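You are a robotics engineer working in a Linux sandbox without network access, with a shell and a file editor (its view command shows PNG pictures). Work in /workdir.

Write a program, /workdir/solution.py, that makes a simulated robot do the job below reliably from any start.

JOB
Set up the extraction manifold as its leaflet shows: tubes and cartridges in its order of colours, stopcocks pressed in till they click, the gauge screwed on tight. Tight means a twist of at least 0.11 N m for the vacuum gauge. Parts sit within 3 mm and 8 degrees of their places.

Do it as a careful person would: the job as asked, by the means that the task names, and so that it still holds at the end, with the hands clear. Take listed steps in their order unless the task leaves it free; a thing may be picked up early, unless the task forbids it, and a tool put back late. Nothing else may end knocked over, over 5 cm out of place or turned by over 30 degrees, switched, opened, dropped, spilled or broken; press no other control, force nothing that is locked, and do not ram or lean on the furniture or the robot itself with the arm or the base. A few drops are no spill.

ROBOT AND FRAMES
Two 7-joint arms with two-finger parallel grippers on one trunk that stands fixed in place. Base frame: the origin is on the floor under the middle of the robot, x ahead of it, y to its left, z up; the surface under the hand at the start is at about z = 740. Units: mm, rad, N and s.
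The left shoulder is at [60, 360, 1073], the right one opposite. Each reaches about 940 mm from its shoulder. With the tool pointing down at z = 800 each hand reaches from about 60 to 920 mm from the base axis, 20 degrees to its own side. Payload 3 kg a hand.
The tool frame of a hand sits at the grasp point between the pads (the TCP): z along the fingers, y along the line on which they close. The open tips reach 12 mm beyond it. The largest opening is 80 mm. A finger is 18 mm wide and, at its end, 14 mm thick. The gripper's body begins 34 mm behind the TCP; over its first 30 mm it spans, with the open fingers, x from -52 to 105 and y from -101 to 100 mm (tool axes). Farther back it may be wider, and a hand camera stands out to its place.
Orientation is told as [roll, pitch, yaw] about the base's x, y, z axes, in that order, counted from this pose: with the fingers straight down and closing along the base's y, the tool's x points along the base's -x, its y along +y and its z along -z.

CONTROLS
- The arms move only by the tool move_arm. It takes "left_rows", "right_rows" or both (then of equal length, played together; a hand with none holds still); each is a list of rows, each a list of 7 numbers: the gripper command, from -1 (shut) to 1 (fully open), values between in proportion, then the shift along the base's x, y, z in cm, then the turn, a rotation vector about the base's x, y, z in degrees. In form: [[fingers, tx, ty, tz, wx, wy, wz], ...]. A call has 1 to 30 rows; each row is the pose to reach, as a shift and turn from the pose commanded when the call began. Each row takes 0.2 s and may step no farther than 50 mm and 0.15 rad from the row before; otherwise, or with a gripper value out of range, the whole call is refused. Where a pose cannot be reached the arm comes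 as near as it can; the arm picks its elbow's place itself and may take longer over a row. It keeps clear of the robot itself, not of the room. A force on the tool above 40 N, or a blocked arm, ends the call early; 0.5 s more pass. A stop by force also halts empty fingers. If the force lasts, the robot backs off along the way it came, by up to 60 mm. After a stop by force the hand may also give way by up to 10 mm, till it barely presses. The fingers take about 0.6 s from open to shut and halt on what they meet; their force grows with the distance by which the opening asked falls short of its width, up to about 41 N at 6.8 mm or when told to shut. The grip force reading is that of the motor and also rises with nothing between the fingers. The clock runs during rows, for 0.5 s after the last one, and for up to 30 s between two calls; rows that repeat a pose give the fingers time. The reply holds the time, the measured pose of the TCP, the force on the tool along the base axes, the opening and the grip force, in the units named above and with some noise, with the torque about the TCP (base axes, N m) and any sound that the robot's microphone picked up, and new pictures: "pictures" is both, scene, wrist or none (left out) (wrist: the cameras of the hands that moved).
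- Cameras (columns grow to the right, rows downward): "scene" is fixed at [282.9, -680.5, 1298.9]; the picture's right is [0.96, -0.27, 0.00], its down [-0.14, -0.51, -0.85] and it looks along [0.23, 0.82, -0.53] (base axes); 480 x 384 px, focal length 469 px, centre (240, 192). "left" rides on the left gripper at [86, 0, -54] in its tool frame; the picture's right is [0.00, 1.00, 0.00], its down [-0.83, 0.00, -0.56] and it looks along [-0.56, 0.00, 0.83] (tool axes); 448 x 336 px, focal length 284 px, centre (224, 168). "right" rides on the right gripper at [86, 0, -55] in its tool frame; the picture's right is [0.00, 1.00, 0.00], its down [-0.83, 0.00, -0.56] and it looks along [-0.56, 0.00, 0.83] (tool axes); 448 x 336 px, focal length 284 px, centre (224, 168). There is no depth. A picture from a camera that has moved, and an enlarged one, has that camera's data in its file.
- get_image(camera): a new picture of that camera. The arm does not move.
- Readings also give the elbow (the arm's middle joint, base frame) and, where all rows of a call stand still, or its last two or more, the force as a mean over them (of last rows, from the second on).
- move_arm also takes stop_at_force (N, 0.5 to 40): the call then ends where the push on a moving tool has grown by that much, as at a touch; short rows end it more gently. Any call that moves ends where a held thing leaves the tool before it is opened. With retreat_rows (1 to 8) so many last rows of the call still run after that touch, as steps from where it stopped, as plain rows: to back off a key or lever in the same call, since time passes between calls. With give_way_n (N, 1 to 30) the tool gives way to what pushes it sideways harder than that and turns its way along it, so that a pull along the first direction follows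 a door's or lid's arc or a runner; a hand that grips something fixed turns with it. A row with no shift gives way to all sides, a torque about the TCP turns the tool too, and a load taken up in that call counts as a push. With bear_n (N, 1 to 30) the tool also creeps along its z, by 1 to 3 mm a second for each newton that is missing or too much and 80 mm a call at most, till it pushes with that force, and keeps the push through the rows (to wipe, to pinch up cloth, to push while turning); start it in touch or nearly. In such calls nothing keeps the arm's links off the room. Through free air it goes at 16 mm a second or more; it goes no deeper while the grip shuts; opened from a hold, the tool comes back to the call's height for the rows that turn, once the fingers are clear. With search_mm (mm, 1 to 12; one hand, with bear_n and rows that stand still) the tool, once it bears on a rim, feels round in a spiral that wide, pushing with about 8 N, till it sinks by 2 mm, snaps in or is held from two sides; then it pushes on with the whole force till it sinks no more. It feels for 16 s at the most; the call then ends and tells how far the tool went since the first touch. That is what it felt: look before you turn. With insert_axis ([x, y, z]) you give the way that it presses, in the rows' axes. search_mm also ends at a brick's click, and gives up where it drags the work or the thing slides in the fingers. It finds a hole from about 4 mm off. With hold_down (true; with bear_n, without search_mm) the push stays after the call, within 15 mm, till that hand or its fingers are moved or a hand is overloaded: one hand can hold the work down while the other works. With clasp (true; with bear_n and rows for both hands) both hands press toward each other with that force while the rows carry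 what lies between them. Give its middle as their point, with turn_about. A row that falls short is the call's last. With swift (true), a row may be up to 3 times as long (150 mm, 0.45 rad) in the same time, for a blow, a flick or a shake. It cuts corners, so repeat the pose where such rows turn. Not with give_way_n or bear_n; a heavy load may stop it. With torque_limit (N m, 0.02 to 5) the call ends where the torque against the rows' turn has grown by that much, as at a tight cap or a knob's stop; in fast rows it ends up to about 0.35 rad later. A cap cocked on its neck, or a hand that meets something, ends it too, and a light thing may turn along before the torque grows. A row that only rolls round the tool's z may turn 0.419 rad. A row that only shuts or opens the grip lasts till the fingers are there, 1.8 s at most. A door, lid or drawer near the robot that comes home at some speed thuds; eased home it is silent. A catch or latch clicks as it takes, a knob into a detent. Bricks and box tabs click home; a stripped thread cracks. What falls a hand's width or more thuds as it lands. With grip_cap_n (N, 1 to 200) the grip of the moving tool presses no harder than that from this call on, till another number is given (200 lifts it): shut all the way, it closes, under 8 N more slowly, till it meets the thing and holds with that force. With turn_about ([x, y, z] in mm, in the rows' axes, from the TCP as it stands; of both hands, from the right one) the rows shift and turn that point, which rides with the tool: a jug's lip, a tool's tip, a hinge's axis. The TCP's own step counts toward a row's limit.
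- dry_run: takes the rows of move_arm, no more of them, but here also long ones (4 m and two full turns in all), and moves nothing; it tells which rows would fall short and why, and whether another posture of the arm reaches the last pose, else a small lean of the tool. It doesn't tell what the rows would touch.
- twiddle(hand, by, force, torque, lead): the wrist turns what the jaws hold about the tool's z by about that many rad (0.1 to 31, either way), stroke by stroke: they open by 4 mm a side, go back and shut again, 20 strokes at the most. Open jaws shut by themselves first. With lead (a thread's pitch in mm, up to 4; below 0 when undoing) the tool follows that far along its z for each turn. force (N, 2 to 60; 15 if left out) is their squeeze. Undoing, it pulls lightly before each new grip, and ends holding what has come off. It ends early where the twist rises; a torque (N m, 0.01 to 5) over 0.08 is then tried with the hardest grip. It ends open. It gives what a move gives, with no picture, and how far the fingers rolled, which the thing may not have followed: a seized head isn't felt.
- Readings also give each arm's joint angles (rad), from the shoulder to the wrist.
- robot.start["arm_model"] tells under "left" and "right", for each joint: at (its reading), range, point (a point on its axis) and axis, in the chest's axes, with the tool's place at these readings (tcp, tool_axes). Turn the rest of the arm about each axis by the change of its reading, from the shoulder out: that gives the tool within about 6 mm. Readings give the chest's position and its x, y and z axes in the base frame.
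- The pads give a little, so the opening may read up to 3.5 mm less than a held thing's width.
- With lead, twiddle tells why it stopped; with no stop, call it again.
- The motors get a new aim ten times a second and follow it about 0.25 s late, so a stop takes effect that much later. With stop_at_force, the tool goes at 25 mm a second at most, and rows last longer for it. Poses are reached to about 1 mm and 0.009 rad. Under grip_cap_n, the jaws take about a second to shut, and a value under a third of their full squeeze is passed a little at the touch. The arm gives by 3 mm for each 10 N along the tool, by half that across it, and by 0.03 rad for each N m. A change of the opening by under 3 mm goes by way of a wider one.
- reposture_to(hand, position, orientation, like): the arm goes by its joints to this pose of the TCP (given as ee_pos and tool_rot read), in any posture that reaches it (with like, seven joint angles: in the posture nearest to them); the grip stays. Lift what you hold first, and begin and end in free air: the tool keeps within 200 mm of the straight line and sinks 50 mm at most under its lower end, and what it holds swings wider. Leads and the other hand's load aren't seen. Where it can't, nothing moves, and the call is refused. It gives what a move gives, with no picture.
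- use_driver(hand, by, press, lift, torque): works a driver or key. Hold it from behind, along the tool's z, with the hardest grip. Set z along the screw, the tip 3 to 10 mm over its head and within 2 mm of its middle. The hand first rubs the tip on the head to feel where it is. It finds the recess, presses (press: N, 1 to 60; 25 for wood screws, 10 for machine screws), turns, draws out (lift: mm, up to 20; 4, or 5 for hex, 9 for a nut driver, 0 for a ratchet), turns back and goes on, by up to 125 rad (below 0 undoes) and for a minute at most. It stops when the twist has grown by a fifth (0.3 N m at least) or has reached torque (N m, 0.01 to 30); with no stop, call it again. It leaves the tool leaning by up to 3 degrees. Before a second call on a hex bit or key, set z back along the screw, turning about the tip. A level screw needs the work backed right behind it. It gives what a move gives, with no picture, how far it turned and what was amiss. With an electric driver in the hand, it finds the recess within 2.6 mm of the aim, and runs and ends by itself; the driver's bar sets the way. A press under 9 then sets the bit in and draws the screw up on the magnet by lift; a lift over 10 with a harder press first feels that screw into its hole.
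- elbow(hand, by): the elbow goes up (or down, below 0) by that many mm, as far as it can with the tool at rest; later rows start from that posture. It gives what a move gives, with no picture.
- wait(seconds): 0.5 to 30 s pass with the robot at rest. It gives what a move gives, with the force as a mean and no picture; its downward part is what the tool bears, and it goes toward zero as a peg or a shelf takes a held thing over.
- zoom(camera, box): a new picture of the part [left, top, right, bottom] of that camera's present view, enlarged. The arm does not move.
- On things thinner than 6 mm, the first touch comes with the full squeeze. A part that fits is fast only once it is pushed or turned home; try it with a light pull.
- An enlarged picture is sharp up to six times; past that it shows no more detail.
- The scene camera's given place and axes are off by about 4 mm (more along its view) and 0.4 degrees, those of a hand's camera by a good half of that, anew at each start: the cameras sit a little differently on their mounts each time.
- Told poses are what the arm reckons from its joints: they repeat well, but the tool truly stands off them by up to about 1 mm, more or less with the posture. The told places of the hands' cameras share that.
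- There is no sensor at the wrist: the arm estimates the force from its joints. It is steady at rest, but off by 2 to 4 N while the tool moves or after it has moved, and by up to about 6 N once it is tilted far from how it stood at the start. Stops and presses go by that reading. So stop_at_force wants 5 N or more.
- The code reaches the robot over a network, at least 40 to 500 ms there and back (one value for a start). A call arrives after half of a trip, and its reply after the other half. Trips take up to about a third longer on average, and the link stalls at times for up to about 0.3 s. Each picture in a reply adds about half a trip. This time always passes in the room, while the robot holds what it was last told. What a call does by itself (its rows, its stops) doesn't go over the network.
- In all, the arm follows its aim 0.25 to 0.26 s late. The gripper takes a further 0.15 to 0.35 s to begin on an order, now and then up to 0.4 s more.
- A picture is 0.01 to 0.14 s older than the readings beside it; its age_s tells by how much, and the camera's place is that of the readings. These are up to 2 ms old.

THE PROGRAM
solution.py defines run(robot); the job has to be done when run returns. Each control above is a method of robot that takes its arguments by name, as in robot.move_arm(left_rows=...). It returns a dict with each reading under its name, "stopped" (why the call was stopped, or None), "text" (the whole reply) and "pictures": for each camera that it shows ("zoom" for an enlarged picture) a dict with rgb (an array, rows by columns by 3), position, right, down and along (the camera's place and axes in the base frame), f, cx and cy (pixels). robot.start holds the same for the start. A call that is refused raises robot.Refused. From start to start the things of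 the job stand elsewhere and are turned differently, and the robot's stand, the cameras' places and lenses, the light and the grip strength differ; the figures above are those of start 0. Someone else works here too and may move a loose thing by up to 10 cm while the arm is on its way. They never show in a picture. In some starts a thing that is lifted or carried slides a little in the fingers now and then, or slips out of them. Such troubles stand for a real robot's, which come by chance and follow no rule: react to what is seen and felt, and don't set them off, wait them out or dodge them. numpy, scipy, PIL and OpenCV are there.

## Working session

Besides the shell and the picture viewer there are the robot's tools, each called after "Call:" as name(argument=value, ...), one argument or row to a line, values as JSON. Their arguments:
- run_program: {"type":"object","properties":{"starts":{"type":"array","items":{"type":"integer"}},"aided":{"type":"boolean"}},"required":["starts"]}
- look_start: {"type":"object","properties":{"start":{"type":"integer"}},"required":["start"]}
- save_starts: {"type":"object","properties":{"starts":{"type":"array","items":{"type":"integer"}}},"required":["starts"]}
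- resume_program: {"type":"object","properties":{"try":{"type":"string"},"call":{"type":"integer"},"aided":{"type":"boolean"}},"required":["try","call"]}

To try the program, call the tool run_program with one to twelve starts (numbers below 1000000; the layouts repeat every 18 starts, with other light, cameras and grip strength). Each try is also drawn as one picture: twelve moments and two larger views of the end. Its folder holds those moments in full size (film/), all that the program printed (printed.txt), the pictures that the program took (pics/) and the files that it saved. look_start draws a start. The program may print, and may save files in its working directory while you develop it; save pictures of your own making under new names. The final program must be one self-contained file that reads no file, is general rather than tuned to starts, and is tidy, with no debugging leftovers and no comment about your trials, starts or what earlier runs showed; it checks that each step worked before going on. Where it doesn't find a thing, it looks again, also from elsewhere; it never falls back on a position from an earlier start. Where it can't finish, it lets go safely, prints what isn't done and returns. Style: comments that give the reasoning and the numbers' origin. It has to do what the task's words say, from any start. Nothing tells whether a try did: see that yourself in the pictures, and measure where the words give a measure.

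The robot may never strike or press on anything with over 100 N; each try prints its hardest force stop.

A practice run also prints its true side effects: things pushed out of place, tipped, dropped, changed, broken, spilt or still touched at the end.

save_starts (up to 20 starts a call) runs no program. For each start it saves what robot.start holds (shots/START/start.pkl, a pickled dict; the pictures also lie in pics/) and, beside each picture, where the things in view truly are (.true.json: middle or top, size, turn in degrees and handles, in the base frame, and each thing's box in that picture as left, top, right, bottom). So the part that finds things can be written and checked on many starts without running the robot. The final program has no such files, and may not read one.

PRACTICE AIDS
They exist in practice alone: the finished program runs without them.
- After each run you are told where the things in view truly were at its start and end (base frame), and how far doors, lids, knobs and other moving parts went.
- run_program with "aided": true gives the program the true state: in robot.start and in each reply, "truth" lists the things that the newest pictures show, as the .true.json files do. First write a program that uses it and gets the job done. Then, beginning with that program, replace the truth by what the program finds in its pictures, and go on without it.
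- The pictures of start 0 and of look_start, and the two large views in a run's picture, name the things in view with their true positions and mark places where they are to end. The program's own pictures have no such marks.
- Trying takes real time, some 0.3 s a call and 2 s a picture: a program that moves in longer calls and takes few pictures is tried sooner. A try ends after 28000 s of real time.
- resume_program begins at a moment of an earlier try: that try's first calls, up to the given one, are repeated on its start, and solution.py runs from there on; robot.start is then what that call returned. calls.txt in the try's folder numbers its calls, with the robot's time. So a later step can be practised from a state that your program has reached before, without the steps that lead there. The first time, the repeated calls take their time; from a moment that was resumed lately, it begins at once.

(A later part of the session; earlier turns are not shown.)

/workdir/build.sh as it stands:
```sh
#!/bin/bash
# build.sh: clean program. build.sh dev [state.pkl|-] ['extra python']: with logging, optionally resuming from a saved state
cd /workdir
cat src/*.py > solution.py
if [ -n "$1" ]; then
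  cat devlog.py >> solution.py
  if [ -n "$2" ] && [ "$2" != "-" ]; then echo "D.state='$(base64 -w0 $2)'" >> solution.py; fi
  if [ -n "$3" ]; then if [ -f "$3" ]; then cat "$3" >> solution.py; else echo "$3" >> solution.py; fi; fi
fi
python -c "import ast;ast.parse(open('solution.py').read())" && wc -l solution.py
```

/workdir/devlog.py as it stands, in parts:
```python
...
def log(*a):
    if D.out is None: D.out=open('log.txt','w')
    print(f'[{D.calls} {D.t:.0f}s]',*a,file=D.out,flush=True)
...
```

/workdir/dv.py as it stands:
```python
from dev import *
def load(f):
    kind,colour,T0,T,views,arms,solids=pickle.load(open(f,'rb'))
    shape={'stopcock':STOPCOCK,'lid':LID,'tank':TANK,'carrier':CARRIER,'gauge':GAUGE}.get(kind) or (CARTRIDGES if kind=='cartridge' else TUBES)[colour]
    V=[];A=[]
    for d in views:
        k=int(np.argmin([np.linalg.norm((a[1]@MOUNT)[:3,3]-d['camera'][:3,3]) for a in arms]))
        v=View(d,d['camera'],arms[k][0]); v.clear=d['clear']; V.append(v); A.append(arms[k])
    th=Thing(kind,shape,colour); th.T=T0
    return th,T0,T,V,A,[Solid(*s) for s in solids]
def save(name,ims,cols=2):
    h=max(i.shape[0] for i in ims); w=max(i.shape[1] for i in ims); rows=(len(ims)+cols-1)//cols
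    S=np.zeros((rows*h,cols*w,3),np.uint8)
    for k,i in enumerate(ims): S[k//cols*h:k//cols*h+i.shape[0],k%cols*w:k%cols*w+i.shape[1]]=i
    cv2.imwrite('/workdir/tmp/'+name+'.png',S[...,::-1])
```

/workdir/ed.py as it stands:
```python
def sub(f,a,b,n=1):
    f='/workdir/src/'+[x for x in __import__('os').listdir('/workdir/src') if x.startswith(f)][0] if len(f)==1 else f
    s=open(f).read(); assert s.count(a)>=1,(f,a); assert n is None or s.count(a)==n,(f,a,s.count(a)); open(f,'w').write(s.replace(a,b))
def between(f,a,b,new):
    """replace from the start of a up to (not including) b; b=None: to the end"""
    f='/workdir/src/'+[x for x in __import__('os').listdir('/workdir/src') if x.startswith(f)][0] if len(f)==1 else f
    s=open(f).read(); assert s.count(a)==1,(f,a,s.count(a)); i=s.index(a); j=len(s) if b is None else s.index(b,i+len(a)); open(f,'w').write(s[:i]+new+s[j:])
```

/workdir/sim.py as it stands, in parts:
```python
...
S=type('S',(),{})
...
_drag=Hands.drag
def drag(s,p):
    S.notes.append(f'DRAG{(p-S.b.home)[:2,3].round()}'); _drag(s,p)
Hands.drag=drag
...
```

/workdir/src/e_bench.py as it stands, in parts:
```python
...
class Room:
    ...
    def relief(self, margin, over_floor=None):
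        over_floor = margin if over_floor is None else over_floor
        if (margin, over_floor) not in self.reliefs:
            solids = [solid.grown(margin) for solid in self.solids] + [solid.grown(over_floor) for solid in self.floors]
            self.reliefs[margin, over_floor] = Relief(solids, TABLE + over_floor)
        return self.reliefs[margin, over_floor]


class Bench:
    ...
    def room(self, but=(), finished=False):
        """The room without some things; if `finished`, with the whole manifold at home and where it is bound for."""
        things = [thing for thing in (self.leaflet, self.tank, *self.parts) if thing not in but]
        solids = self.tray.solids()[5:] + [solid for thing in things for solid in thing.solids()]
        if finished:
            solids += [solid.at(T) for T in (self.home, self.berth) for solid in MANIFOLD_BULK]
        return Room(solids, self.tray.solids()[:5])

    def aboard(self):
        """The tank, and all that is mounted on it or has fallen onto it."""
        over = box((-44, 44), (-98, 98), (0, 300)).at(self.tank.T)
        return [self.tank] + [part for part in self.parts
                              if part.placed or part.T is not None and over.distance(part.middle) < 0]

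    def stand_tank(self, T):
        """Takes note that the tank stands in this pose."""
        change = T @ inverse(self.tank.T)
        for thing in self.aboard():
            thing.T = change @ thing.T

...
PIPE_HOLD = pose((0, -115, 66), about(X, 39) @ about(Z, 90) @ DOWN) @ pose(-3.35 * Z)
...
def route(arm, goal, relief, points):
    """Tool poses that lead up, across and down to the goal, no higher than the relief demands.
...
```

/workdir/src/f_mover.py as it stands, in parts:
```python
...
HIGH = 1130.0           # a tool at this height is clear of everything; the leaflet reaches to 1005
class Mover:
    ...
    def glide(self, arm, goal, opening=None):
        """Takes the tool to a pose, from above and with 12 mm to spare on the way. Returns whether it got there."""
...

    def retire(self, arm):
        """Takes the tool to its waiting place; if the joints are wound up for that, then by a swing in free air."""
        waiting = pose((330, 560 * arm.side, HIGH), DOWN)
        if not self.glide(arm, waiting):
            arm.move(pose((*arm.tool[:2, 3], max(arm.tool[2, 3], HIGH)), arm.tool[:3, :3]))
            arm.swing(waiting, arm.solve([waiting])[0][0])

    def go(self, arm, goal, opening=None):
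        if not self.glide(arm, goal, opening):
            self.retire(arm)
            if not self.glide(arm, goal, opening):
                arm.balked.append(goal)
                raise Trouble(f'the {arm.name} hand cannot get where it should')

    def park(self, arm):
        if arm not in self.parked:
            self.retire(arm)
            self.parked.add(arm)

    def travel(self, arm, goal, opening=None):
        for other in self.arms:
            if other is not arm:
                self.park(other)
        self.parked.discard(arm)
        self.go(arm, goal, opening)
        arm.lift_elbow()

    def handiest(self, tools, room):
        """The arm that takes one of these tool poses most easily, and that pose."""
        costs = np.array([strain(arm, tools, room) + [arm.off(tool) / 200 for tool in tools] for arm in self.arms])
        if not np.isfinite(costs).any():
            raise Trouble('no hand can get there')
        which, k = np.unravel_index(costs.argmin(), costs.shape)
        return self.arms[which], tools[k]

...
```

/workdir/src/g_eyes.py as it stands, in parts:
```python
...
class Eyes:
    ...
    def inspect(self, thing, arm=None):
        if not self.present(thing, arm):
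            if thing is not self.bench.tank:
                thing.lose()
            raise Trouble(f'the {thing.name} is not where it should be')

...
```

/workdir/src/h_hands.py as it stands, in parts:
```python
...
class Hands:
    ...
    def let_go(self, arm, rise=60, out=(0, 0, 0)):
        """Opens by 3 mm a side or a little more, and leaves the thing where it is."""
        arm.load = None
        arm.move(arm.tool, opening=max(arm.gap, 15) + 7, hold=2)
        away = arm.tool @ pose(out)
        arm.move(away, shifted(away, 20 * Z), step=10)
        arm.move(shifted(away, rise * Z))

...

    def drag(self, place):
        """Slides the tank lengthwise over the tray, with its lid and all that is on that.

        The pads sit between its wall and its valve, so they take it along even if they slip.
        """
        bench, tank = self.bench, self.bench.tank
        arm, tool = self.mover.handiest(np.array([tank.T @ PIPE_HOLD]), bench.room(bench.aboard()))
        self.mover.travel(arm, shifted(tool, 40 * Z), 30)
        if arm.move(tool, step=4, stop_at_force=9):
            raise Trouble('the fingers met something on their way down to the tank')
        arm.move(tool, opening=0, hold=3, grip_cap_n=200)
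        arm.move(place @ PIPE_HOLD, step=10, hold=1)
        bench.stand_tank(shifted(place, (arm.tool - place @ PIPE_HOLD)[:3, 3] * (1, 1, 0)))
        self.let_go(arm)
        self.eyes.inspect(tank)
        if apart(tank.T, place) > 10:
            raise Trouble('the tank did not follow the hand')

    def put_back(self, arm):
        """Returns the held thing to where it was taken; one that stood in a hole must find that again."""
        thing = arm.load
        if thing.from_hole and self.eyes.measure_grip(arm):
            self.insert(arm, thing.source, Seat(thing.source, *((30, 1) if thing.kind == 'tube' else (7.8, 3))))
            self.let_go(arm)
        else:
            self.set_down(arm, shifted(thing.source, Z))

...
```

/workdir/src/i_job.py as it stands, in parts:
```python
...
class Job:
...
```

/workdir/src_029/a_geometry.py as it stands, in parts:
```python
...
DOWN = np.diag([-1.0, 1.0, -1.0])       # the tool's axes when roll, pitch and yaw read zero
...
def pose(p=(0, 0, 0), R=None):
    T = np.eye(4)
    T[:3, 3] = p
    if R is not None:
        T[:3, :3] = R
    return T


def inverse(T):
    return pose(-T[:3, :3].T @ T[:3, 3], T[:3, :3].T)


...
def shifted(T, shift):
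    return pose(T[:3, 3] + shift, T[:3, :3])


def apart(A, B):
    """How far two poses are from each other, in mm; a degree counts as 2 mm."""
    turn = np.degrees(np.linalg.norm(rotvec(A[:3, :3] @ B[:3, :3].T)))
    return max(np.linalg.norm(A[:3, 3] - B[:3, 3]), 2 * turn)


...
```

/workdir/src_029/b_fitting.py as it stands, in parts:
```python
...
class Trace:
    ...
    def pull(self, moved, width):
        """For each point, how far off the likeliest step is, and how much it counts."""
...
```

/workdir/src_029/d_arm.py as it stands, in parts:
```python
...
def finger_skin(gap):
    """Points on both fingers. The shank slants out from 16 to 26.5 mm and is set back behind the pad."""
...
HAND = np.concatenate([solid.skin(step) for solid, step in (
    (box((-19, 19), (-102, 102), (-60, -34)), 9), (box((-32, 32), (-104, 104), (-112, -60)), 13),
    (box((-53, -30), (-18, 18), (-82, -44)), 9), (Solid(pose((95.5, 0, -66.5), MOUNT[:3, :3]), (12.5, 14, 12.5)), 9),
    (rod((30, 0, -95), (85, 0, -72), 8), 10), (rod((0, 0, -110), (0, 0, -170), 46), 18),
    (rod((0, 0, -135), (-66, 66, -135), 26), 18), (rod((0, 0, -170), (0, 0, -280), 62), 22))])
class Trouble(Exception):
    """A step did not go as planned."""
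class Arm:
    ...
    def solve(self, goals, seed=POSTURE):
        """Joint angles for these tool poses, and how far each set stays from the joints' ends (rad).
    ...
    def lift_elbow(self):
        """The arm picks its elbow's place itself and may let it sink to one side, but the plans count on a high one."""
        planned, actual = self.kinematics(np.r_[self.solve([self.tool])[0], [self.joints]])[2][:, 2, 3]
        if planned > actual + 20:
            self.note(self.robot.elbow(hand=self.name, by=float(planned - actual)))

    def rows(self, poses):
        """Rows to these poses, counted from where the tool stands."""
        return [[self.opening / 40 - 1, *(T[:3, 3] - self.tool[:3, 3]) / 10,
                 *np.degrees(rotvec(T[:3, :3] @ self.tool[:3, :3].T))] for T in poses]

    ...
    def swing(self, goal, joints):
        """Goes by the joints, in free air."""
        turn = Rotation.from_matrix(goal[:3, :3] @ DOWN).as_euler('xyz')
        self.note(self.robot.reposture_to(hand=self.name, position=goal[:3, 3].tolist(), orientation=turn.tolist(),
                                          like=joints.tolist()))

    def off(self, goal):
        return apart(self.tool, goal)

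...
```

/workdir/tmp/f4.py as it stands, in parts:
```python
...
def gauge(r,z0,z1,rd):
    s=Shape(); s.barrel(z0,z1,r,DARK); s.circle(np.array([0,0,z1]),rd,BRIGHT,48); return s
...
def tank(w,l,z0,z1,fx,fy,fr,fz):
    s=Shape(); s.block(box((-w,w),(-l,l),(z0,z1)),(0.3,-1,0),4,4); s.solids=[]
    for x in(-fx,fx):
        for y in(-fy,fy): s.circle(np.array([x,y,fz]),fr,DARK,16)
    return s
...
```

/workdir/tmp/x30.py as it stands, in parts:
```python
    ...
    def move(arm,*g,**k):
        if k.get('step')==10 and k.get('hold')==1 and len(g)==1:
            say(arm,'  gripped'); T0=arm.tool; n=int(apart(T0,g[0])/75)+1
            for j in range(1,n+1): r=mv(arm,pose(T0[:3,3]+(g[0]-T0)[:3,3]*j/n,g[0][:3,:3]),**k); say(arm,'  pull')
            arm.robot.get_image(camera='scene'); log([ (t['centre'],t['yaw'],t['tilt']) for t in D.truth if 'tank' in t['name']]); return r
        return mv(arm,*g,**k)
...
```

```bash
cd /workdir && cat ed.py | head -30; cat tmp/st.py; cat > tmp/x31.py <<'EOF'
def do(self):
    b=self.bench; b.gauge.T=pose((489,588,740)); b.stand_tank(b.home@pose(220*Y)); m=self.mover; L,R=m.arms
    m.parked.clear(); m.park(L); m.park(R); m.parked.discard(R)
    def tell(w): log(w,'off',round(R.off(goal),1),R.tool[:3,3].round(),R.tool[:3,2].round(2),'q',R.joints.round(2),'plan',R.solve([goal])[0][0].round(2),'elbow',R.reply['right_elbow'],R.reply['stopped'])
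    goal=shifted(b.tank.T@PIPE_HOLD,40*Z); tell('parked')
    P=np.concatenate([HAND,finger_skin(80)]); path=route(R,goal,b.room().relief(12),P)
    for k in range(0,len(path),4):
        R.move(*path[k:k+4]); j=R.solve([R.tool])[0][0]; log(' at',R.tool[:3,3].round(),'off',round(R.off(path[k:k+4][-1]),1),R.joints.round(2),j.round(2))
    tell('glide'); log(R.reply['text'][:900])
    r=self.robot.r.dry_run(right_rows=R.rows([goal])); log(r['text'])
    for n in range(2):
        R.lift_elbow(); tell('elbow'); R.move(goal); tell('again')
    m.retire(R)
    high=shifted(goal,200*Z); m.glide(R,high); tell('high'); R.lift_elbow(); tell('elbow'); R.move(goal); tell('down')
    m.retire(R)
Job.do=do
EOF
./build.sh dev runs/029_start73/state0466.pkl tmp/x31.py
```

```text
def sub(f,a,b,n=1):
    f='/workdir/src/'+[x for x in __import__('os').listdir('/workdir/src') if x.startswith(f)][0] if len(f)==1 else f
    s=open(f).read(); assert s.count(a)>=1,(f,a); assert n is None or s.count(a)==n,(f,a,s.count(a)); open(f,'w').write(s.replace(a,b))
def between(f,a,b,new):
    """replace from the start of a up to (not including) b; b=None: to the end"""
    f='/workdir/src/'+[x for x in __import__('os').listdir('/workdir/src') if x.startswith(f)][0] if len(f)==1 else f
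    s=open(f).read(); assert s.count(a)==1,(f,a,s.count(a)); i=s.index(a); j=len(s) if b is None else s.index(b,i+len(a)); open(f,'w').write(s[:i]+new+s[j:])
import sys; sys.path.insert(0,'/workdir')
from dv import *
def job_at(run,st,n):
    s=pickle.load(open(f'/workdir/runs/{run}_start{st}/state{n:04d}.pkl','rb'))[0]
    job=Job(FakeRobot(pickle.load(open(f'/workdir/shots/{st%18}/start.pkl','rb')))); b=job.bench
    for t,x in zip([b.tray,b.leaflet,b.tank,*b.parts],s['things']): t.T,t.last,t.placed=x
    b.order,b.home,job.hands.seed=s['order'],s['home'],s['seed']; b.berth=b.home
    return job,b
2378 solution.py
```

Call:
resume_program(
  try="runs/030_start73",
  call=501,
  aided=true,
)

```text
start 73: the program ran to its end; ended at 1363 s after 24 calls; force stops 0; side effects: none; picture: runs/031_start73/film.png
truly, at the start (base frame, mm): tube carrier middle [444.0, 354.0, 802.0], turned -131.0 degrees; manifold lid middle [585.0, 338.0, 767.0], turned -90.0 degrees; collection tube middle [610.0, -174.0, 796.0], turned -90.0 degrees; extraction cartridge middle [447.0, 200.0, 755.0], turned -80.0 degrees; collection tube middle [610.0, -90.0, 796.0], turned -90.0 degrees; extraction cartridge middle [470.0, -81.0, 755.0], turned 0.0 degrees; collection tube middle [610.0, -216.0, 796.0], turned -90.0 degrees; extraction cartridge middle [382.0, -171.0, 755.0], turned -155.0 degrees; collection tube middle [610.0, -132.0, 796.0], turned -90.0 degrees; extraction cartridge middle [499.0, -244.0, 757.0], turned 58.0 degrees; stopcock middle [330.0, 78.0, 746.0], turned -37.0 degrees; stopcock middle [705.0, -148.0, 746.0], turned -133.0 degrees; stopcock middle [332.0, -143.0, 746.0], turned -134.0 degrees; stopcock middle [415.0, 118.0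, 752.0], turned 41.0 degrees; vacuum gauge middle [462.0, 26.0, 762.0], turned 132.0 degrees; manifold tank middle [550.0, 79.0, 812.0], turned -90.0 degrees
truly, at the end (base frame, mm): tube carrier middle [551.0, 326.0, 813.0], turned 90.0 degrees; manifold lid middle [552.0, 329.0, 893.0], turned -90.0 degrees; collection tube middle [551.0, 394.0, 811.0], turned -91.0 degrees; extraction cartridge middle [552.0, 397.0, 944.0], turned -80.0 degrees; collection tube middle [551.0, 354.0, 811.0], turned -89.0 degrees; collection tube middle [551.0, 297.0, 811.0], turned -102.0 degrees; stopcock middle [547.0, 357.0, 899.0], turned -90.0 degrees; stopcock middle [547.0, 398.0, 899.0], turned -90.0 degrees; vacuum gauge middle [489.0, 588.0, 756.0], turned -138.0 degrees
Not done: gauge, tightening the gauge.
robot 1362s cpu 2s calls 489 pics 2
```

```bash
cd /workdir && cut -c1-330 runs/031_start73/log.txt
```

```text
[470 1317s] parked off 849.1 [ 330. -560. 1130.] [-0. -0. -1.] q [ 0.6  -1.22 -0.82  2.5  -0.77  1.69  0.14] plan [ 0.59  0.79  0.31  1.64  0.83  0.35 -1.55] elbow [-135.9, -566.0, 1234.0] None
[471 1319s]  at [ 357. -463. 1096.] off 0.8 [ 0.71 -1.26 -0.79  2.68 -0.78  1.52  0.17] [-0.16 -0.85 -0.16  2.75 -0.11  1.15 -0.45]
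[472 1320s]  at [ 395. -335. 1049.] off 1.0 [ 0.99 -1.13 -0.85  2.79 -0.87  1.24  0.18] [ 0.15 -0.77 -0.07  2.86 -0.07  0.88 -0.45]
[473 1322s]  at [ 432. -206. 1004.] off 1.0 [ 1.4  -0.86 -1.07  2.73 -1.    0.87  0.14] [ 0.39 -0.46 -0.01  2.81  0.06  0.53 -0.6 ]
[474 1324s]  at [469. -77. 958.] off 0.8 [ 2.03 -0.66 -1.54  2.51 -1.02  0.56 -0.  ] [ 0.61 -0.06  0.01  2.58  0.4   0.33 -1.  ]
[475 1325s]  at [505.  51. 912.] off 1.0 [ 2.6  -0.88 -1.94  2.18 -1.09  0.45 -0.15] [ 0.65  0.3   0.12  2.21  0.84  0.33 -1.51]
[476 1327s]  at [542. 180. 914.] off 0.4 [ 2.86 -1.38 -1.81  1.75 -1.29  0.67 -0.22] [ 0.65  0.59  0.19  1.79  0.88  0.43 -1.53]
[477 1328s]  at [546. 192. 914.] off 63.2 [ 2.86 -1.66 -1.61  1.69 -1.55  0.89 -0.2 ] [ 0.66  0.62  0.2   1.75  0.88  0.43 -1.52]
[477 1328s] glide off 63.2 [546. 192. 914.] [ 0.01  0.62 -0.79] q [ 2.86 -1.66 -1.61  1.69 -1.55  0.89 -0.2 ] plan [ 0.59  0.79  0.31  1.64  0.83  0.35 -1.55] elbow [385.0, -369.0, 1041.0] None
[477 1328s] time: 1328.3
left_ee_pos: [329.8, 560.1, 1129.7]
left_tool_rot: [0.0, 0.003, 0.005]
left_contact_force: [0.7, 1.4, -1.0]
left_moment: [0.0, -0.17, 0.17]
left_finger_gap: 22.1
left_grasp_force: 0.0
left_joint angles: [-0.529, -0.712, -0.089, 2.567, -0.063, 1.288, -0.574]
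left_elbow: [-67.9, 293.9, 1366.0]
right_ee_pos: [545.8, 191.8, 913.8]
right_tool_rot: [-0.009, -0.663, 1.571]
right_contact_force: [-0.6, -0.6, -0.5]
right_moment: [0.08, -0.1, 0.19]
right_finger_gap: 21.9
right_grasp_force: 0.0
right_joint angles: [2.857, -1.662, -1.607, 1.693, -1.55, 0.892, -0.197]
right_elbow: [385.0, -369.0, 1041.0]
right hand out of reach, approached as far as the arm can: row 1 (row 1: joint 1 at its end (1 is at the shoulder); short by 21.0 mm and 0.017 rad)
right joints allow a turn about the tool's z of: [2.269, -3.316]
chest position: [0.1, -0.1, 1073.2]
chest axes: [[1.0, 0.0, 0.0], [0.0, 1.0,
[477 1328s] right hand would fall short: row 1 (row 1: joint 1, 2 at its end (1 is at the shoulder); short by 58.0 mm and 0.017 rad; another posture of the arm reaches the last pose)
[478 1330s]   ELBOW right planned/before/after z [1284. 1041. 1041.] [ 2.9 -1.7 -1.6  1.7 -1.6  0.9 -0.2] tool off 0.2
[478 1330s] elbow off 63.0 [546. 192. 914.] [ 0.01  0.62 -0.79] q [ 2.86 -1.66 -1.61  1.7  -1.55  0.89 -0.2 ] plan [ 0.59  0.79  0.31  1.64  0.83  0.35 -1.55] elbow [385.0, -369.0, 1041.0] None
[479 1331s] again off 58.4 [546. 193. 909.] [ 0.01  0.62 -0.79] q [ 2.86 -1.72 -1.57  1.69 -1.6   0.93 -0.2 ] plan [ 0.59  0.79  0.31  1.64  0.83  0.35 -1.55] elbow [383.2, -368.0, 1024.9] None
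[480 1332s]   ELBOW right planned/before/after z [1281. 1025. 1031.] [ 2.9 -1.7 -1.6  1.7 -1.6  0.9 -0.2] tool off 0.5
[480 1332s] elbow off 58.0 [546. 193. 909.] [ 0.01  0.62 -0.79] q [ 2.86 -1.7  -1.59  1.69 -1.58  0.91 -0.2 ] plan [ 0.59  0.79  0.31  1.64  0.83  0.35 -1.55] elbow [384.1, -368.0, 1031.1] None
[481 1333s] again off 56.3 [547. 192. 907.] [ 0.01  0.62 -0.79] q [ 2.86 -1.72 -1.58  1.69 -1.6   0.93 -0.2 ] plan [ 0.59  0.79  0.31  1.64  0.83  0.35 -1.55] elbow [383.0, -368.1, 1025.2] None
[485 1352s] high off 199.1 [ 551.  212. 1053.] [ 0.    0.63 -0.78] q [ 0.98  0.46 -0.21  1.64  0.89  0.71 -1.35] plan [ 0.59  0.79  0.31  1.64  0.83  0.35 -1.55] elbow [192.9, -193.1, 1320.0] None
[485 1352s] elbow off 199.1 [ 551.  212. 1053.] [ 0.    0.63 -0.78] q [ 0.98  0.46 -0.21  1.64  0.89  0.71 -1.35] plan [ 0.59  0.79  0.31  1.64  0.83  0.35 -1.55] elbow [192.9, -193.1, 1320.0] None
[486 1354s] down off 1.0 [552. 212. 854.] [ 0.    0.63 -0.78] q [ 0.87  0.77 -0.04  1.6   1.16  0.5  -1.7 ] plan [ 0.59  0.79  0.31  1.64  0.83  0.35 -1.55] elbow [242.0, -147.8, 1241.2] None
```

```bash
cd /workdir && python - <<'EOF'
from ed import *
sub('e','''        change = T @ inverse(self.tank.T)
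''','''        change = T @ np.linalg.inv(self.tank.T)
''')
between('f','    def retire(self, arm):','    def park(self, arm):','''    def retire(self, arm):
        """Takes the tool to its waiting place; if the joints are wound up for that, then by a swing in free air."""
        waiting = pose((330, 560 * arm.side, HIGH), DOWN)
        if not self.glide(arm, waiting):
            arm.move(pose((*arm.tool[:2, 3], max(arm.tool[2, 3], HIGH)), arm.tool[:3, :3]))
            arm.swing(waiting, arm.solve([waiting])[0][0])
        arm.lift_elbow()

    def go(self, arm, goal, opening=None):
        """On a long, low way the elbow may sink till a joint is at its end. Then the arm starts afresh, higher up."""
        if self.glide(arm, goal, opening):
            return
        self.retire(arm)
        self.glide(arm, shifted(goal, 200 * Z), opening)
        arm.lift_elbow()
        if not self.glide(arm, goal, opening):
            arm.balked.append(goal)
            raise Trouble(f'the {arm.name} hand cannot get where it should')

''')
between('h','    def drag(self, place):','    def put_back(self, arm):','''    def drag(self, place):
        """Slides the tank lengthwise over the tray, with its lid and all that is on that.

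        The pads sit between its wall and its valve, so they take it along even if they slip.
        """
        bench, tank = self.bench, self.bench.tank
        arm, tool = self.mover.handiest(np.array([tank.T @ PIPE_HOLD]), bench.room(bench.aboard()))
        for height in (200, 40):            # a hand that leans so far keeps its elbow up only if it comes in high
            self.mover.travel(arm, shifted(tool, height * Z), 30)
        held = not arm.move(tool, step=4, stop_at_force=9)
        if held:
            arm.move(tool, opening=0, hold=3, grip_cap_n=200)
            held = 7 < arm.gap < 15
        if held:
            arm.move(place @ PIPE_HOLD, step=10, hold=1)
            bench.stand_tank(shifted(place, (arm.tool - place @ PIPE_HOLD)[:3, 3] * (1, 1, 0)))
        self.let_go(arm)
        self.eyes.inspect(tank)
        if apart(tank.T, place) > 10:
            raise Trouble('the tank did not follow the hand' if held else "the fingers missed the tank's pipe")

''')
EOF
./build.sh dev runs/029_start73/state0466.pkl
```

```text
2370 solution.py
```

Call:
resume_program(
  try="runs/029_start73",
  call=466,
  aided=true,
)

```text
start 73: the program ran to its end; ended at 1729 s after 145 calls; force stops 0; side effects: none; picture: runs/032_start73/film.png
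truly, at the start (base frame, mm): tube carrier middle [444.0, 354.0, 802.0], turned -131.0 degrees; manifold lid middle [585.0, 338.0, 767.0], turned -90.0 degrees; collection tube middle [610.0, -174.0, 796.0], turned -90.0 degrees; extraction cartridge middle [447.0, 200.0, 755.0], turned -80.0 degrees; collection tube middle [610.0, -90.0, 796.0], turned -90.0 degrees; extraction cartridge middle [470.0, -81.0, 755.0], turned 0.0 degrees; collection tube middle [610.0, -216.0, 796.0], turned -90.0 degrees; extraction cartridge middle [382.0, -171.0, 755.0], turned -155.0 degrees; collection tube middle [610.0, -132.0, 796.0], turned -90.0 degrees; extraction cartridge middle [499.0, -244.0, 757.0], turned 58.0 degrees; stopcock middle [330.0, 78.0, 746.0], turned -37.0 degrees; stopcock middle [705.0, -148.0, 746.0], turned -133.0 degrees; stopcock middle [332.0, -143.0, 746.0], turned -134.0 degrees; stopcock middle [415.0, 118.0, 752.0], turned 41.0 degrees; vacuum gauge middle [462.0, 26.0, 762.0], turned 132.0 degrees; manifold tank middle [550.0, 79.0, 812.0], turned -90.0 degrees
truly, at the end (base frame, mm): tube carrier middle [549.0, 114.0, 813.0], turned 90.0 degrees; manifold lid middle [550.0, 115.0, 893.0], turned -90.0 degrees; collection tube middle [548.0, 183.0, 811.0], turned -91.0 degrees; extraction cartridge middle [550.0, 86.0, 944.0], turned 67.0 degrees; extraction cartridge middle [551.0, 47.0, 944.0], turned -170.0 degrees; stopcock middle [545.0, 46.0, 899.0], turned -90.0 degrees; stopcock middle [545.0, 86.0, 899.0], turned -90.0 degrees
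The manifold is set up.
robot 1729s cpu 25s calls 611 pics 17
```

```bash
cd /workdir && grep -v "twiddle" runs/032_start73/log.txt | cut -c1-200 | head -50
```

```text
[468 0s] STEP click_again state2 cpu 0 pics 2
[468 0s] STEP set_gauge state2 cpu 0 pics 2
[468 0s] DRAG to [  1. 220.]
[474 1240s]   dragged right p[553.3 211.4 813.6] z[ 0.01  0.63 -0.78] F[0.1, -17.0, 0.1] gap 12.0 gf 22.9
[479 1250s]   measure tank [0.58] moved [0.9 0.9 0.8] [ 0. -0. -0.] at [554. 300. 812.] tilt 0 ERR [0.3 1.3 0.3] ttilt 0 dyaw -0.4
[479 1250s] SHIFT gauge
[479 1250s] PICK gauge
[481 1260s]   ELBOW right planned/before/after z [1363. 1235. 1358.] [-0.3 -0.8 -0.3  2.6 -0.2  1.3 -0.4] tool off 0.7
[483 1265s]   measure gauge [0.98] moved [1.1 0.4 0. ] [-0. -0.  0.] at [464.  27. 762.] tilt 0 ERR [-0.9  0.   0.1] ttilt 0
[483 1265s]   grasp gauge left cost 3.1 toolz [-0.1   0.1  -0.99] w 50 axis [ 0.14  0.   -0.99] at [-4.6 -0.  32.7]
[488 1276s]   holds left p[463.8  27.4 824.7] z[-0.1   0.1  -0.99] F[1.0, 1.7, -2.6] gap 39.1 gf 23.2
[490 1289s]   lower gauge off [ 0.7  0.2 -0.3] left p[489.1 588.5 774.2] z[-0.1  -0.1  -0.99] F[0.5, 1.1, 0.4] gap 39.1 gf 22.5
[493 1293s] DRAG to [0. 0.]
[499 1315s]   dragged right p[549.3  -1.8 814.2] z[-0.    0.64 -0.77] F[-0.6, 9.3, 0.7] gap 12.0 gf 22.9
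[505 1329s]   measure tank [0.63] moved [0.4 1.2 0.8] [ 0. -0.  0.] at [550.  87. 813.] tilt 0 ERR [1.1 1.4 0.5] ttilt 0 dyaw 0.1
[505 1329s] PICK gauge
[508 1341s]   measure gauge [0.8] moved [0.5 0.5 0.1] [-0. -0. -0.] at [490. 589. 756.] tilt 0 ERR [-0.3  0.   0.1] ttilt 0
[508 1341s]   grasp gauge left cost 3.7 toolz [-0.25  0.07 -0.97] w 50 axis [ 0.26  0.   -0.97] at [-8.5 -0.  31.9]
[513 1351s]   holds left p[488.9 589.1 818. ] z[-0.25  0.06 -0.97] F[-0.6, 0.8, -2.7] gap 38.6 gf 22.9
[514 1351s]   grip gauge [0.96, 0.98] slid [ 0.4 -0.  -0.7] [-0. -1. -0.] at [489. 589. 802.] tilt 1 ERR [ 0.   0.  -0.4] ttilt 0 
[516 1357s]   grip gauge [0.13, 0.95] slid [-1. -0.  5.] [ 0. -0.  0.] at [550. -27. 852.] tilt 0 ERR [-1.  -1.3  1. ] ttilt 0 
[518 1361s]      ! move_arm ['stopped in row 8 (left hand): the force on the tool changed by as much as was asked; the commanded pose now li']
[518 1361s]   lower gauge off [-0.4 -0.9  3.2] left p[550.4 -27.9 860.2] z[-0.14  0.23 -0.96] F[-0.6, 0.3, 0.0] gap 38.6 gf 23.0
[522 1366s]   measure gauge [0.99] moved [ 0.2 -1.5  0. ] [-0. -0. -0.] at [550. -28. 839.] tilt 0 ERR [ 0.4 -0.1  0.5] ttilt 0
[522 1366s] STEP tighten_gauge state521 cpu 23 pics 9
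[600 1713s] REVIEW
[602 1718s]   measure stopcock [0.47] moved [-1.2 -0.5 -0. ] [ 0. -0. -1.] at [545. 145. 901.] tilt 0 ERR [-0.3  1.   1.9] ttilt 0
[603 1718s]   measure stopcock [0.54] moved [-1.  -0.9 -0. ] [-0.  0. -1.] at [545. 185. 901.] tilt 0 ERR [-0.1  1.   1.5] ttilt 0
[604 1718s]   measure stopcock [0.55] moved [-3.5 -2.4 -0. ] [ 0. -0. -1.] at [545.  47. 901.] tilt 0 ERR [-0.4  1.3  1.9] ttilt 0
[605 1718s]   measure stopcock [0.51] moved [-3.  0. -0.] [ 0. -0.  0.] at [544.  87. 902.] tilt 0 ERR [-1.3  1.3  2.6] ttilt 0
[606 1718s]   measure red cartridge [0.62] moved [ 1.3 -0.6 -1.4] [-0.  0.  0.] at [552. 185. 944.] tilt 1 ERR [2.1 1.1 0.5] ttilt 0
[607 1718s]   measure yellow cartridge [0.72] moved [-0.3 -1.  -0.4] [ 0. -0. -0.] at [551. 145. 945.] tilt 0 ERR [1.1 0.8 0.8] ttilt 0
[608 1718s]   measure green cartridge [0.75] moved [-0.5  0.  -1.1] [ 0.  0. -0.] at [551.  87. 945.] tilt 0 ERR [1.4 1.1 0.7] ttilt 0
[609 1718s]   measure blue cartridge [0.72] moved [-2.5 -2.2 -1.2] [-0.  0.  0.] at [551.  47. 945.] tilt 0 ERR [0.3 0.1 0.7] ttilt 0
[611 1729s]   ELBOW right planned/before/after z [1363. 1316. 1360.] [-0.3 -0.7 -0.3  2.6 -0.2  1.3 -0.4] tool off 1.2
```

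View /workdir/runs/032_start73/film.png

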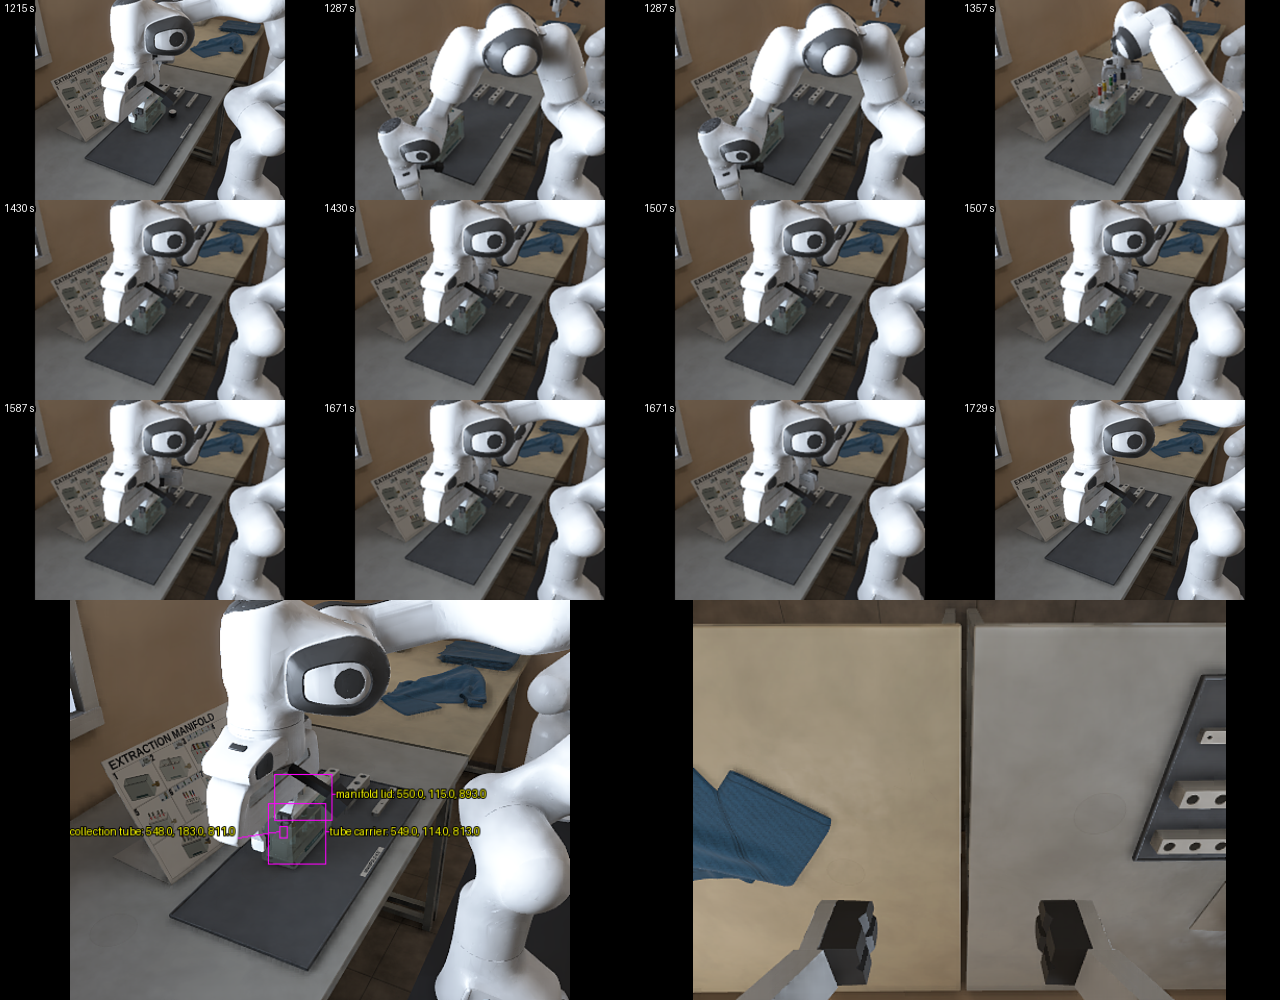

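```bash
cd /workdir && cat > tmp/x33.py <<'EOF'
def do(self):
    b=self.bench; b.gauge.T=pose((489,588,740)); b.stand_tank(b.home@pose(220*Y)); m=self.mover; L,R=m.arms
    m.parked.clear(); m.park(L); m.park(R)
    note=R.note
    def n(r):
        note(r); log(R.tool[:3,3].round(1),R.tool[:3,2].round(2),R.joints.round(2),r['right_contact_force'],R.gap,[l[:200] for l in r['text'].split('\n') if l.startswith('right hand')],r['stopped'])
    R.note=n
    log('goal',(b.home@PIPE_HOLD)[:3,3]); self.hands.drag(b.home)
    self.hands.drag(b.home@pose(-70*Y)); self.hands.drag(b.home)
Job.do=do
EOF
./build.sh dev runs/029_start73/state0466.pkl tmp/x33.py
```

```text
2380 solution.py
```

Call:
resume_program(
  try="runs/030_start73",
  call=501,
  aided=true,
)

```text
start 73: the program ran to its end; ended at 1422 s after 42 calls; force stops 0; side effects: none; picture: runs/033_start73/film.png
truly, at the start (base frame, mm): tube carrier middle [444.0, 354.0, 802.0], turned -131.0 degrees; manifold lid middle [585.0, 338.0, 767.0], turned -90.0 degrees; collection tube middle [610.0, -174.0, 796.0], turned -90.0 degrees; extraction cartridge middle [447.0, 200.0, 755.0], turned -80.0 degrees; collection tube middle [610.0, -90.0, 796.0], turned -90.0 degrees; extraction cartridge middle [470.0, -81.0, 755.0], turned 0.0 degrees; collection tube middle [610.0, -216.0, 796.0], turned -90.0 degrees; extraction cartridge middle [382.0, -171.0, 755.0], turned -155.0 degrees; collection tube middle [610.0, -132.0, 796.0], turned -90.0 degrees; extraction cartridge middle [499.0, -244.0, 757.0], turned 58.0 degrees; stopcock middle [330.0, 78.0, 746.0], turned -37.0 degrees; stopcock middle [705.0, -148.0, 746.0], turned -133.0 degrees; stopcock middle [332.0, -143.0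, 746.0], turned -134.0 degrees; stopcock middle [415.0, 118.0, 752.0], turned 41.0 degrees; vacuum gauge middle [462.0, 26.0, 762.0], turned 132.0 degrees; manifold tank middle [550.0, 79.0, 812.0], turned -90.0 degrees
truly, at the end (base frame, mm): tube carrier middle [553.0, 101.0, 813.0], turned 90.0 degrees; manifold lid middle [554.0, 101.0, 893.0], turned -90.0 degrees; extraction cartridge middle [554.0, 170.0, 944.0], turned -80.0 degrees; collection tube middle [553.0, 130.0, 811.0], turned -89.0 degrees; extraction cartridge middle [554.0, 130.0, 944.0], turned 176.0 degrees; extraction cartridge middle [554.0, 73.0, 944.0], turned 68.0 degrees; collection tube middle [553.0, 32.0, 811.0], turned -91.0 degrees; extraction cartridge middle [553.0, 32.0, 944.0], turned -170.0 degrees; stopcock middle [549.0, 32.0, 899.0], turned -90.0 degrees; stopcock middle [549.0, 72.0, 899.0], turned -90.0 degrees; stopcock middle [549.0, 130.0, 899.0], turned -90.0 degrees; stopcock middle [549.0, 170.0, 899.0], turned -90.0 degrees; vacuum gauge middle [489.0, 588.0, 756.0], turned -138.0 degrees
Not done: gauge, tightening the gauge.
robot 1422s cpu 6s calls 508 pics 5
```

```bash
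cd /workdir && cut -c1-260 runs/033_start73/log.txt | head -70
```

```text
[471 1319s]   ELBOW right planned/before/after z [1363. 1234. 1358.] [-0.3 -0.8 -0.3  2.6 -0.2  1.3 -0.4] tool off 0.7
[471 1319s] goal [550.75  -8.03 814.48]
[471 1319s] DRAG to [0. 0.]
[472 1325s] [ 551.3  211.7 1013.9] [-0.01  0.63 -0.78] [ 0.7   0.51  0.13  1.67  0.76  0.6  -1.33] [-0.7, 0.0, -1.3] 29.9 [] None
[473 1328s] [551.4 211.7 854.6] [ 0.01  0.63 -0.78] [ 0.65  0.78  0.23  1.63  0.92  0.38 -1.6 ] [-0.7, -1.5, 0.8] 29.9 [] None
[474 1330s] [551.2 212.5 813.8] [ 0.    0.63 -0.78] [ 0.64  0.87  0.26  1.59  0.94  0.34 -1.65] [-0.1, -0.8, 0.6] 29.9 [] None
[475 1332s] [551.4 212.2 814.2] [ 0.    0.63 -0.78] [ 0.64  0.87  0.26  1.59  0.94  0.34 -1.65] [0.5, 1.1, 1.5] 12.0 [] None
[476 1338s] [549.9  -3.1 814.1] [-0.    0.63 -0.78] [ 0.24  0.58  0.36  2.08  1.21  0.43 -2.18] [-0.1, 10.6, -0.5] 12.0 [] None
[477 1338s] [549.8  -5.4 814.1] [-0.01  0.63 -0.78] [ 0.24  0.57  0.35  2.09  1.2   0.43 -2.17] [0.1, 16.6, 0.9] 12.0 [] None
[477 1338s]   dragged right p[549.8  -5.4 814.1] z[-0.01  0.63 -0.78] F[0.1, 16.6, 0.9] gap 12.0 gf 22.6
[478 1340s] [549.7  -6.2 814.1] [-0.01  0.63 -0.78] [ 0.23  0.57  0.35  2.09  1.2   0.43 -2.17] [0.1, 0.0, 0.8] 21.9 [] None
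[479 1342s] [551.8 -13.1 834.6] [ 0.    0.62 -0.78] [ 0.23  0.52  0.34  2.12  1.17  0.45 -2.12] [-0.1, 0.1, -0.6] 21.9 [] None
[480 1343s] [550.3  -6.3 874.5] [-0.01  0.63 -0.78] [ 0.24  0.42  0.33  2.14  1.12  0.5  -2.02] [0.8, -0.5, -1.0] 21.9 [] None
[481 1349s] [517.9 -26.2 912.6] [-0.1   0.77 -0.63] [ 0.21  0.29  0.26  2.24  1.31  0.79 -0.48] [0.0, -0.8, -0.9] 21.9 [] None
[482 1352s] [506.7 -32.3 919.8] [-0.09  0.84 -0.53] [0.18 0.26 0.26 2.29 1.43 0.89 0.03] [0.5, -1.1, -0.4] 21.9 [] None
[483 1352s]   measure tank [0.6] moved [-0.2 -0.1  0.8] [ 0. -0.  0.] at [550.  83. 813.] tilt 0 ERR [0.8 1.5 0.5] ttilt 0 dyaw -0.1
[483 1352s] DRAG to [ -0. -70.]
[484 1358s] [540.7 -11.4 994.1] [-0.04  0.67 -0.75] [ 0.22  0.16  0.3   2.18  1.01  0.73 -1.33] [0.1, 0.1, -1.2] 29.9 [] None
[485 1360s] [ 549.4   -5.8 1015.6] [-0.    0.63 -0.77] [ 0.22  0.14  0.32  2.16  0.92  0.7  -1.72] [-0.7, 0.0, -1.1] 29.9 [] None
[486 1363s] [549.   -5.8 855.5] [ 0.01  0.63 -0.78] [ 0.24  0.47  0.35  2.13  1.17  0.46 -2.1 ] [-0.2, -0.1, 1.2] 29.9 [] None
[487 1366s] [550.1  -5.9 814.9] [ 0.    0.63 -0.78] [ 0.23  0.57  0.36  2.09  1.22  0.41 -2.18] [-0.3, -0.4, -0.2] 29.9 [] None
[488 1368s] [548.7  -5.3 814.5] [-0.    0.63 -0.78] [ 0.22  0.57  0.37  2.09  1.22  0.42 -2.18] [-2.2, -1.4, 0.7] 12.0 [] None
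[489 1370s] [549.6 -70.8 814.5] [-0.    0.64 -0.77] [ 0.12  0.51  0.35  2.18  1.22  0.49 -2.29] [-1.3, 13.1, 0.4] 12.0 [] None
[489 1370s]   dragged right p[549.6 -70.8 814.5] z[-0.    0.64 -0.77] F[-1.3, 13.1, 0.4] gap 12.0 gf 23.2
[490 1373s] [549.6 -70.8 814.5] [-0.    0.64 -0.77] [ 0.12  0.51  0.35  2.18  1.22  0.49 -2.29] [0.8, -0.5, -0.8] 21.9 [] None
[491 1374s] [552.  -78.3 835.1] [ 0.    0.63 -0.78] [ 0.11  0.45  0.34  2.21  1.19  0.51 -2.24] [-0.1, -1.5, -0.3] 21.9 [] None
[492 1375s] [549.  -71.1 874.1] [-0.    0.63 -0.77] [ 0.12  0.36  0.34  2.24  1.14  0.56 -2.14] [0.1, -0.7, -0.6] 21.9 [] None
[493 1382s] [517.3 -90.6 913.8] [-0.09  0.78 -0.62] [ 0.09  0.23  0.25  2.33  1.26  0.88 -0.54] [0.3, -0.1, -0.5] 21.9 [] None
[494 1384s] [507.5 -98.7 919.3] [-0.1   0.84 -0.53] [0.06 0.22 0.23 2.36 1.33 0.98 0.  ] [0.7, -1.2, 1.2] 21.9 [] None
[495 1384s]   measure tank [0.63] moved [-0.4 -0.8  0.6] [ 0. -0.  0.] at [550.  16. 812.] tilt 0 ERR [0.6 1.4 0.5] ttilt 0 dyaw 0.3
[495 1384s] DRAG to [0. 0.]
[496 1391s] [541.1 -77.2 994.7] [-0.05  0.67 -0.74] [ 0.1   0.09  0.29  2.26  1.01  0.83 -1.43] [0.6, -0.3, -1.6] 29.9 [] None
[497 1393s] [ 549.1  -71.7 1015. ] [-0.    0.63 -0.78] [ 0.11  0.06  0.3   2.25  0.93  0.78 -1.83] [-0.6, 0.3, -0.4] 29.9 [] None
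[498 1396s] [550.5 -71.6 854.4] [-0.    0.63 -0.77] [ 0.11  0.41  0.35  2.22  1.15  0.54 -2.18] [-0.3, -1.7, 0.1] 29.9 [] None
[499 1399s] [549.4 -72.  816. ] [-0.    0.63 -0.78] [ 0.11  0.51  0.36  2.19  1.2   0.48 -2.26] [1.2, -1.4, 0.0] 29.9 [] None
[500 1400s] [549.3 -71.6 814.9] [-0.    0.63 -0.78] [ 0.11  0.51  0.36  2.19  1.2   0.48 -2.27] [-4.0, -2.7, 1.0] 12.0 [] None
[501 1403s] [554.2 -15.5 814.9] [ 0.    0.62 -0.78] [ 0.19  0.57  0.38  2.1   1.18  0.41 -2.17] [-0.1, -14.6, 1.2] 12.0 [] None
[501 1403s]   dragged right p[554.2 -15.5 814.9] z[ 0.    0.62 -0.78] F[-0.1, -14.6, 1.2] gap 12.0 gf 23.2
[502 1405s] [554.2 -15.5 814.9] [ 0.    0.62 -0.78] [ 0.19  0.57  0.38  2.1   1.18  0.41 -2.17] [-0.3, 0.1, 0.8] 21.9 [] None
[503 1406s] [553.2 -12.3 834.1] [ 0.01  0.63 -0.78] [ 0.19  0.53  0.39  2.11  1.17  0.43 -2.13] [-1.1, -9.0, -1.1] 21.9 [] None
[504 1407s] [553.  -12.1 875. ] [-0.    0.62 -0.78] [ 0.2   0.42  0.37  2.14  1.09  0.49 -2.02] [0.0, -2.9, -0.9] 21.9 [] None
[505 1414s] [523.9 -32.6 916.7] [-0.1   0.76 -0.65] [ 0.18  0.28  0.28  2.24  1.26  0.78 -0.54] [-0.4, -0.1, 0.1] 21.9 [] None
[506 1416s] [510.8 -43.3 919.1] [-0.1   0.84 -0.53] [0.14 0.27 0.27 2.29 1.4  0.9  0.02] [0.4, -0.6, -0.1] 21.9 [] None
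[507 1416s]   measure tank [0.62] moved [0.2 0.1 0.7] [ 0. -0. -0.] at [555.  73. 812.] tilt 0 ERR [1.5 1.6 0.5] ttilt 0 dyaw -0.2
[508 1422s] [ 329.6 -559.6 1129.4] [ 0. -0. -1.] [-0.47 -0.72 -0.14  2.57 -0.1   1.28 -0.54] [0.3, -0.2, 0.4] 21.9 [] None
```

```bash
cd /workdir && python - <<'EOF'
from ed import *
sub('h','''            arm.move(place @ PIPE_HOLD, step=10, hold=1)
''','''            self.pull(arm, place @ PIPE_HOLD)
''')
sub('h','''    def put_back(self, arm):''','''    def pull(self, arm, goal):
        """The tank's 15 N of drag hold the arm back by 7 mm, so it is aimed on by what is missing, and then eased."""
        lead = np.zeros(3)
        stopped = arm.move(goal, step=14, hold=1)
        for _ in range(3):
            lag = (goal - arm.tool)[:3, 3]
            if not stopped and 1.2 < np.linalg.norm(lag) < 12:
                stopped = arm.move(shifted(arm.tool, lag), hold=1)
                lead += lag
        if not stopped:
            arm.move(shifted(arm.tool, -lead))

    def put_back(self, arm):''')
sub('sim.py',"    S.notes.append(f'DRAG{(p-S.b.home)[:2,3].round()}'); _drag(s,p)","    S.notes.append(f'DRAG{(p-S.b.home)[:2,3].round()}'); S.shut=12; _drag(s,p)")
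EOF
./build.sh; cat tmp/simall.sh; cat dev.py | head -30; cp -r src src_033
```

```text
2231 solution.py
cd /workdir; export OMP_NUM_THREADS=1
python sim.py 2 3 15 17 5 4 1 6 7 > tmp/simA.txt 2>&1 &
python sim.py 8 14 16 0 9 10 11 12 13 > tmp/simB.txt 2>&1 &
"""Development helpers: load src modules into one namespace."""
import glob, pickle, sys, json, time
for f in sorted(glob.glob('/workdir/src/*.py')): exec(compile(open(f).read(),f,'exec'))
from meas import sheet, ld
np.set_printoptions(suppress=True,precision=2,linewidth=170)
NOM=pose((86,0,-54.5),np.array([[0,1,0],[-.8268,0,-.5625],[-.5625,0,.8268]]).T)
NOM[:3,:3]=Rotation.from_matrix(NOM[:3,:3]).as_matrix()
def told(s,h): return pose(s[h+'_ee_pos'],Rotation.from_euler('xyz',s[h+'_tool_rot']).as_matrix()@DOWN)
def which(c,s): return min(['left','right'],key=lambda h:np.linalg.norm(np.array(s[h+'_ee_pos'])-c['position']))
def draw(view,items,scale=1,screens=()):
    im=cv2.resize(view.rgb,None,fx=scale,fy=scale,interpolation=cv2.INTER_CUBIC)
    for sh,T in items:
        e=sh.outline(carry(inverse(T),view.eye)); P=carry(T,e[:,0]); P=P[view.shows(P,screens)]
        for u in view.pixels(P)*scale-.5: cv2.circle(im,tuple(int(x*16) for x in u),14,(255,0,255),-1,cv2.LINE_AA,4)
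    return im
def show(T): return f"{T[:3,3].round(2)} r{np.degrees(rotvec(T[:3,:3])).round(2)}"
def _pads(gap,yb=9.72,x=8.75,zt=12.0,zr=-5.4,rho=4.0,yr=8.4):
    s=Shape()
    for k in (-1,1):
        y=lambda d:k*(gap/2+d)
        s.line((x,y(yb),-5),(x,y(yb),7),-k*Y,DARK,step=.6)
        m=unit([66,0,80])
        s.line(np.array([x-rho,y(2.5),zt-rho])+rho*m,np.array([x-rho,y(9),zt-rho])+rho*m,-Z,DARK,step=.5)
        s.line((-x,y(2),zr),(-x,y(7.5),zr),Z,DARK,step=.5)
        s.line((-7.5,y(yr),zr),(7.5,y(yr),zr),-k*Y,DARK,step=1)
    return s
def mounts(i):
    s=pickle.load(open(f'/workdir/shots/{i}/start.pkl','rb')); M={}
    for h in ['right','left']:
        c=s['pictures'][h]
```

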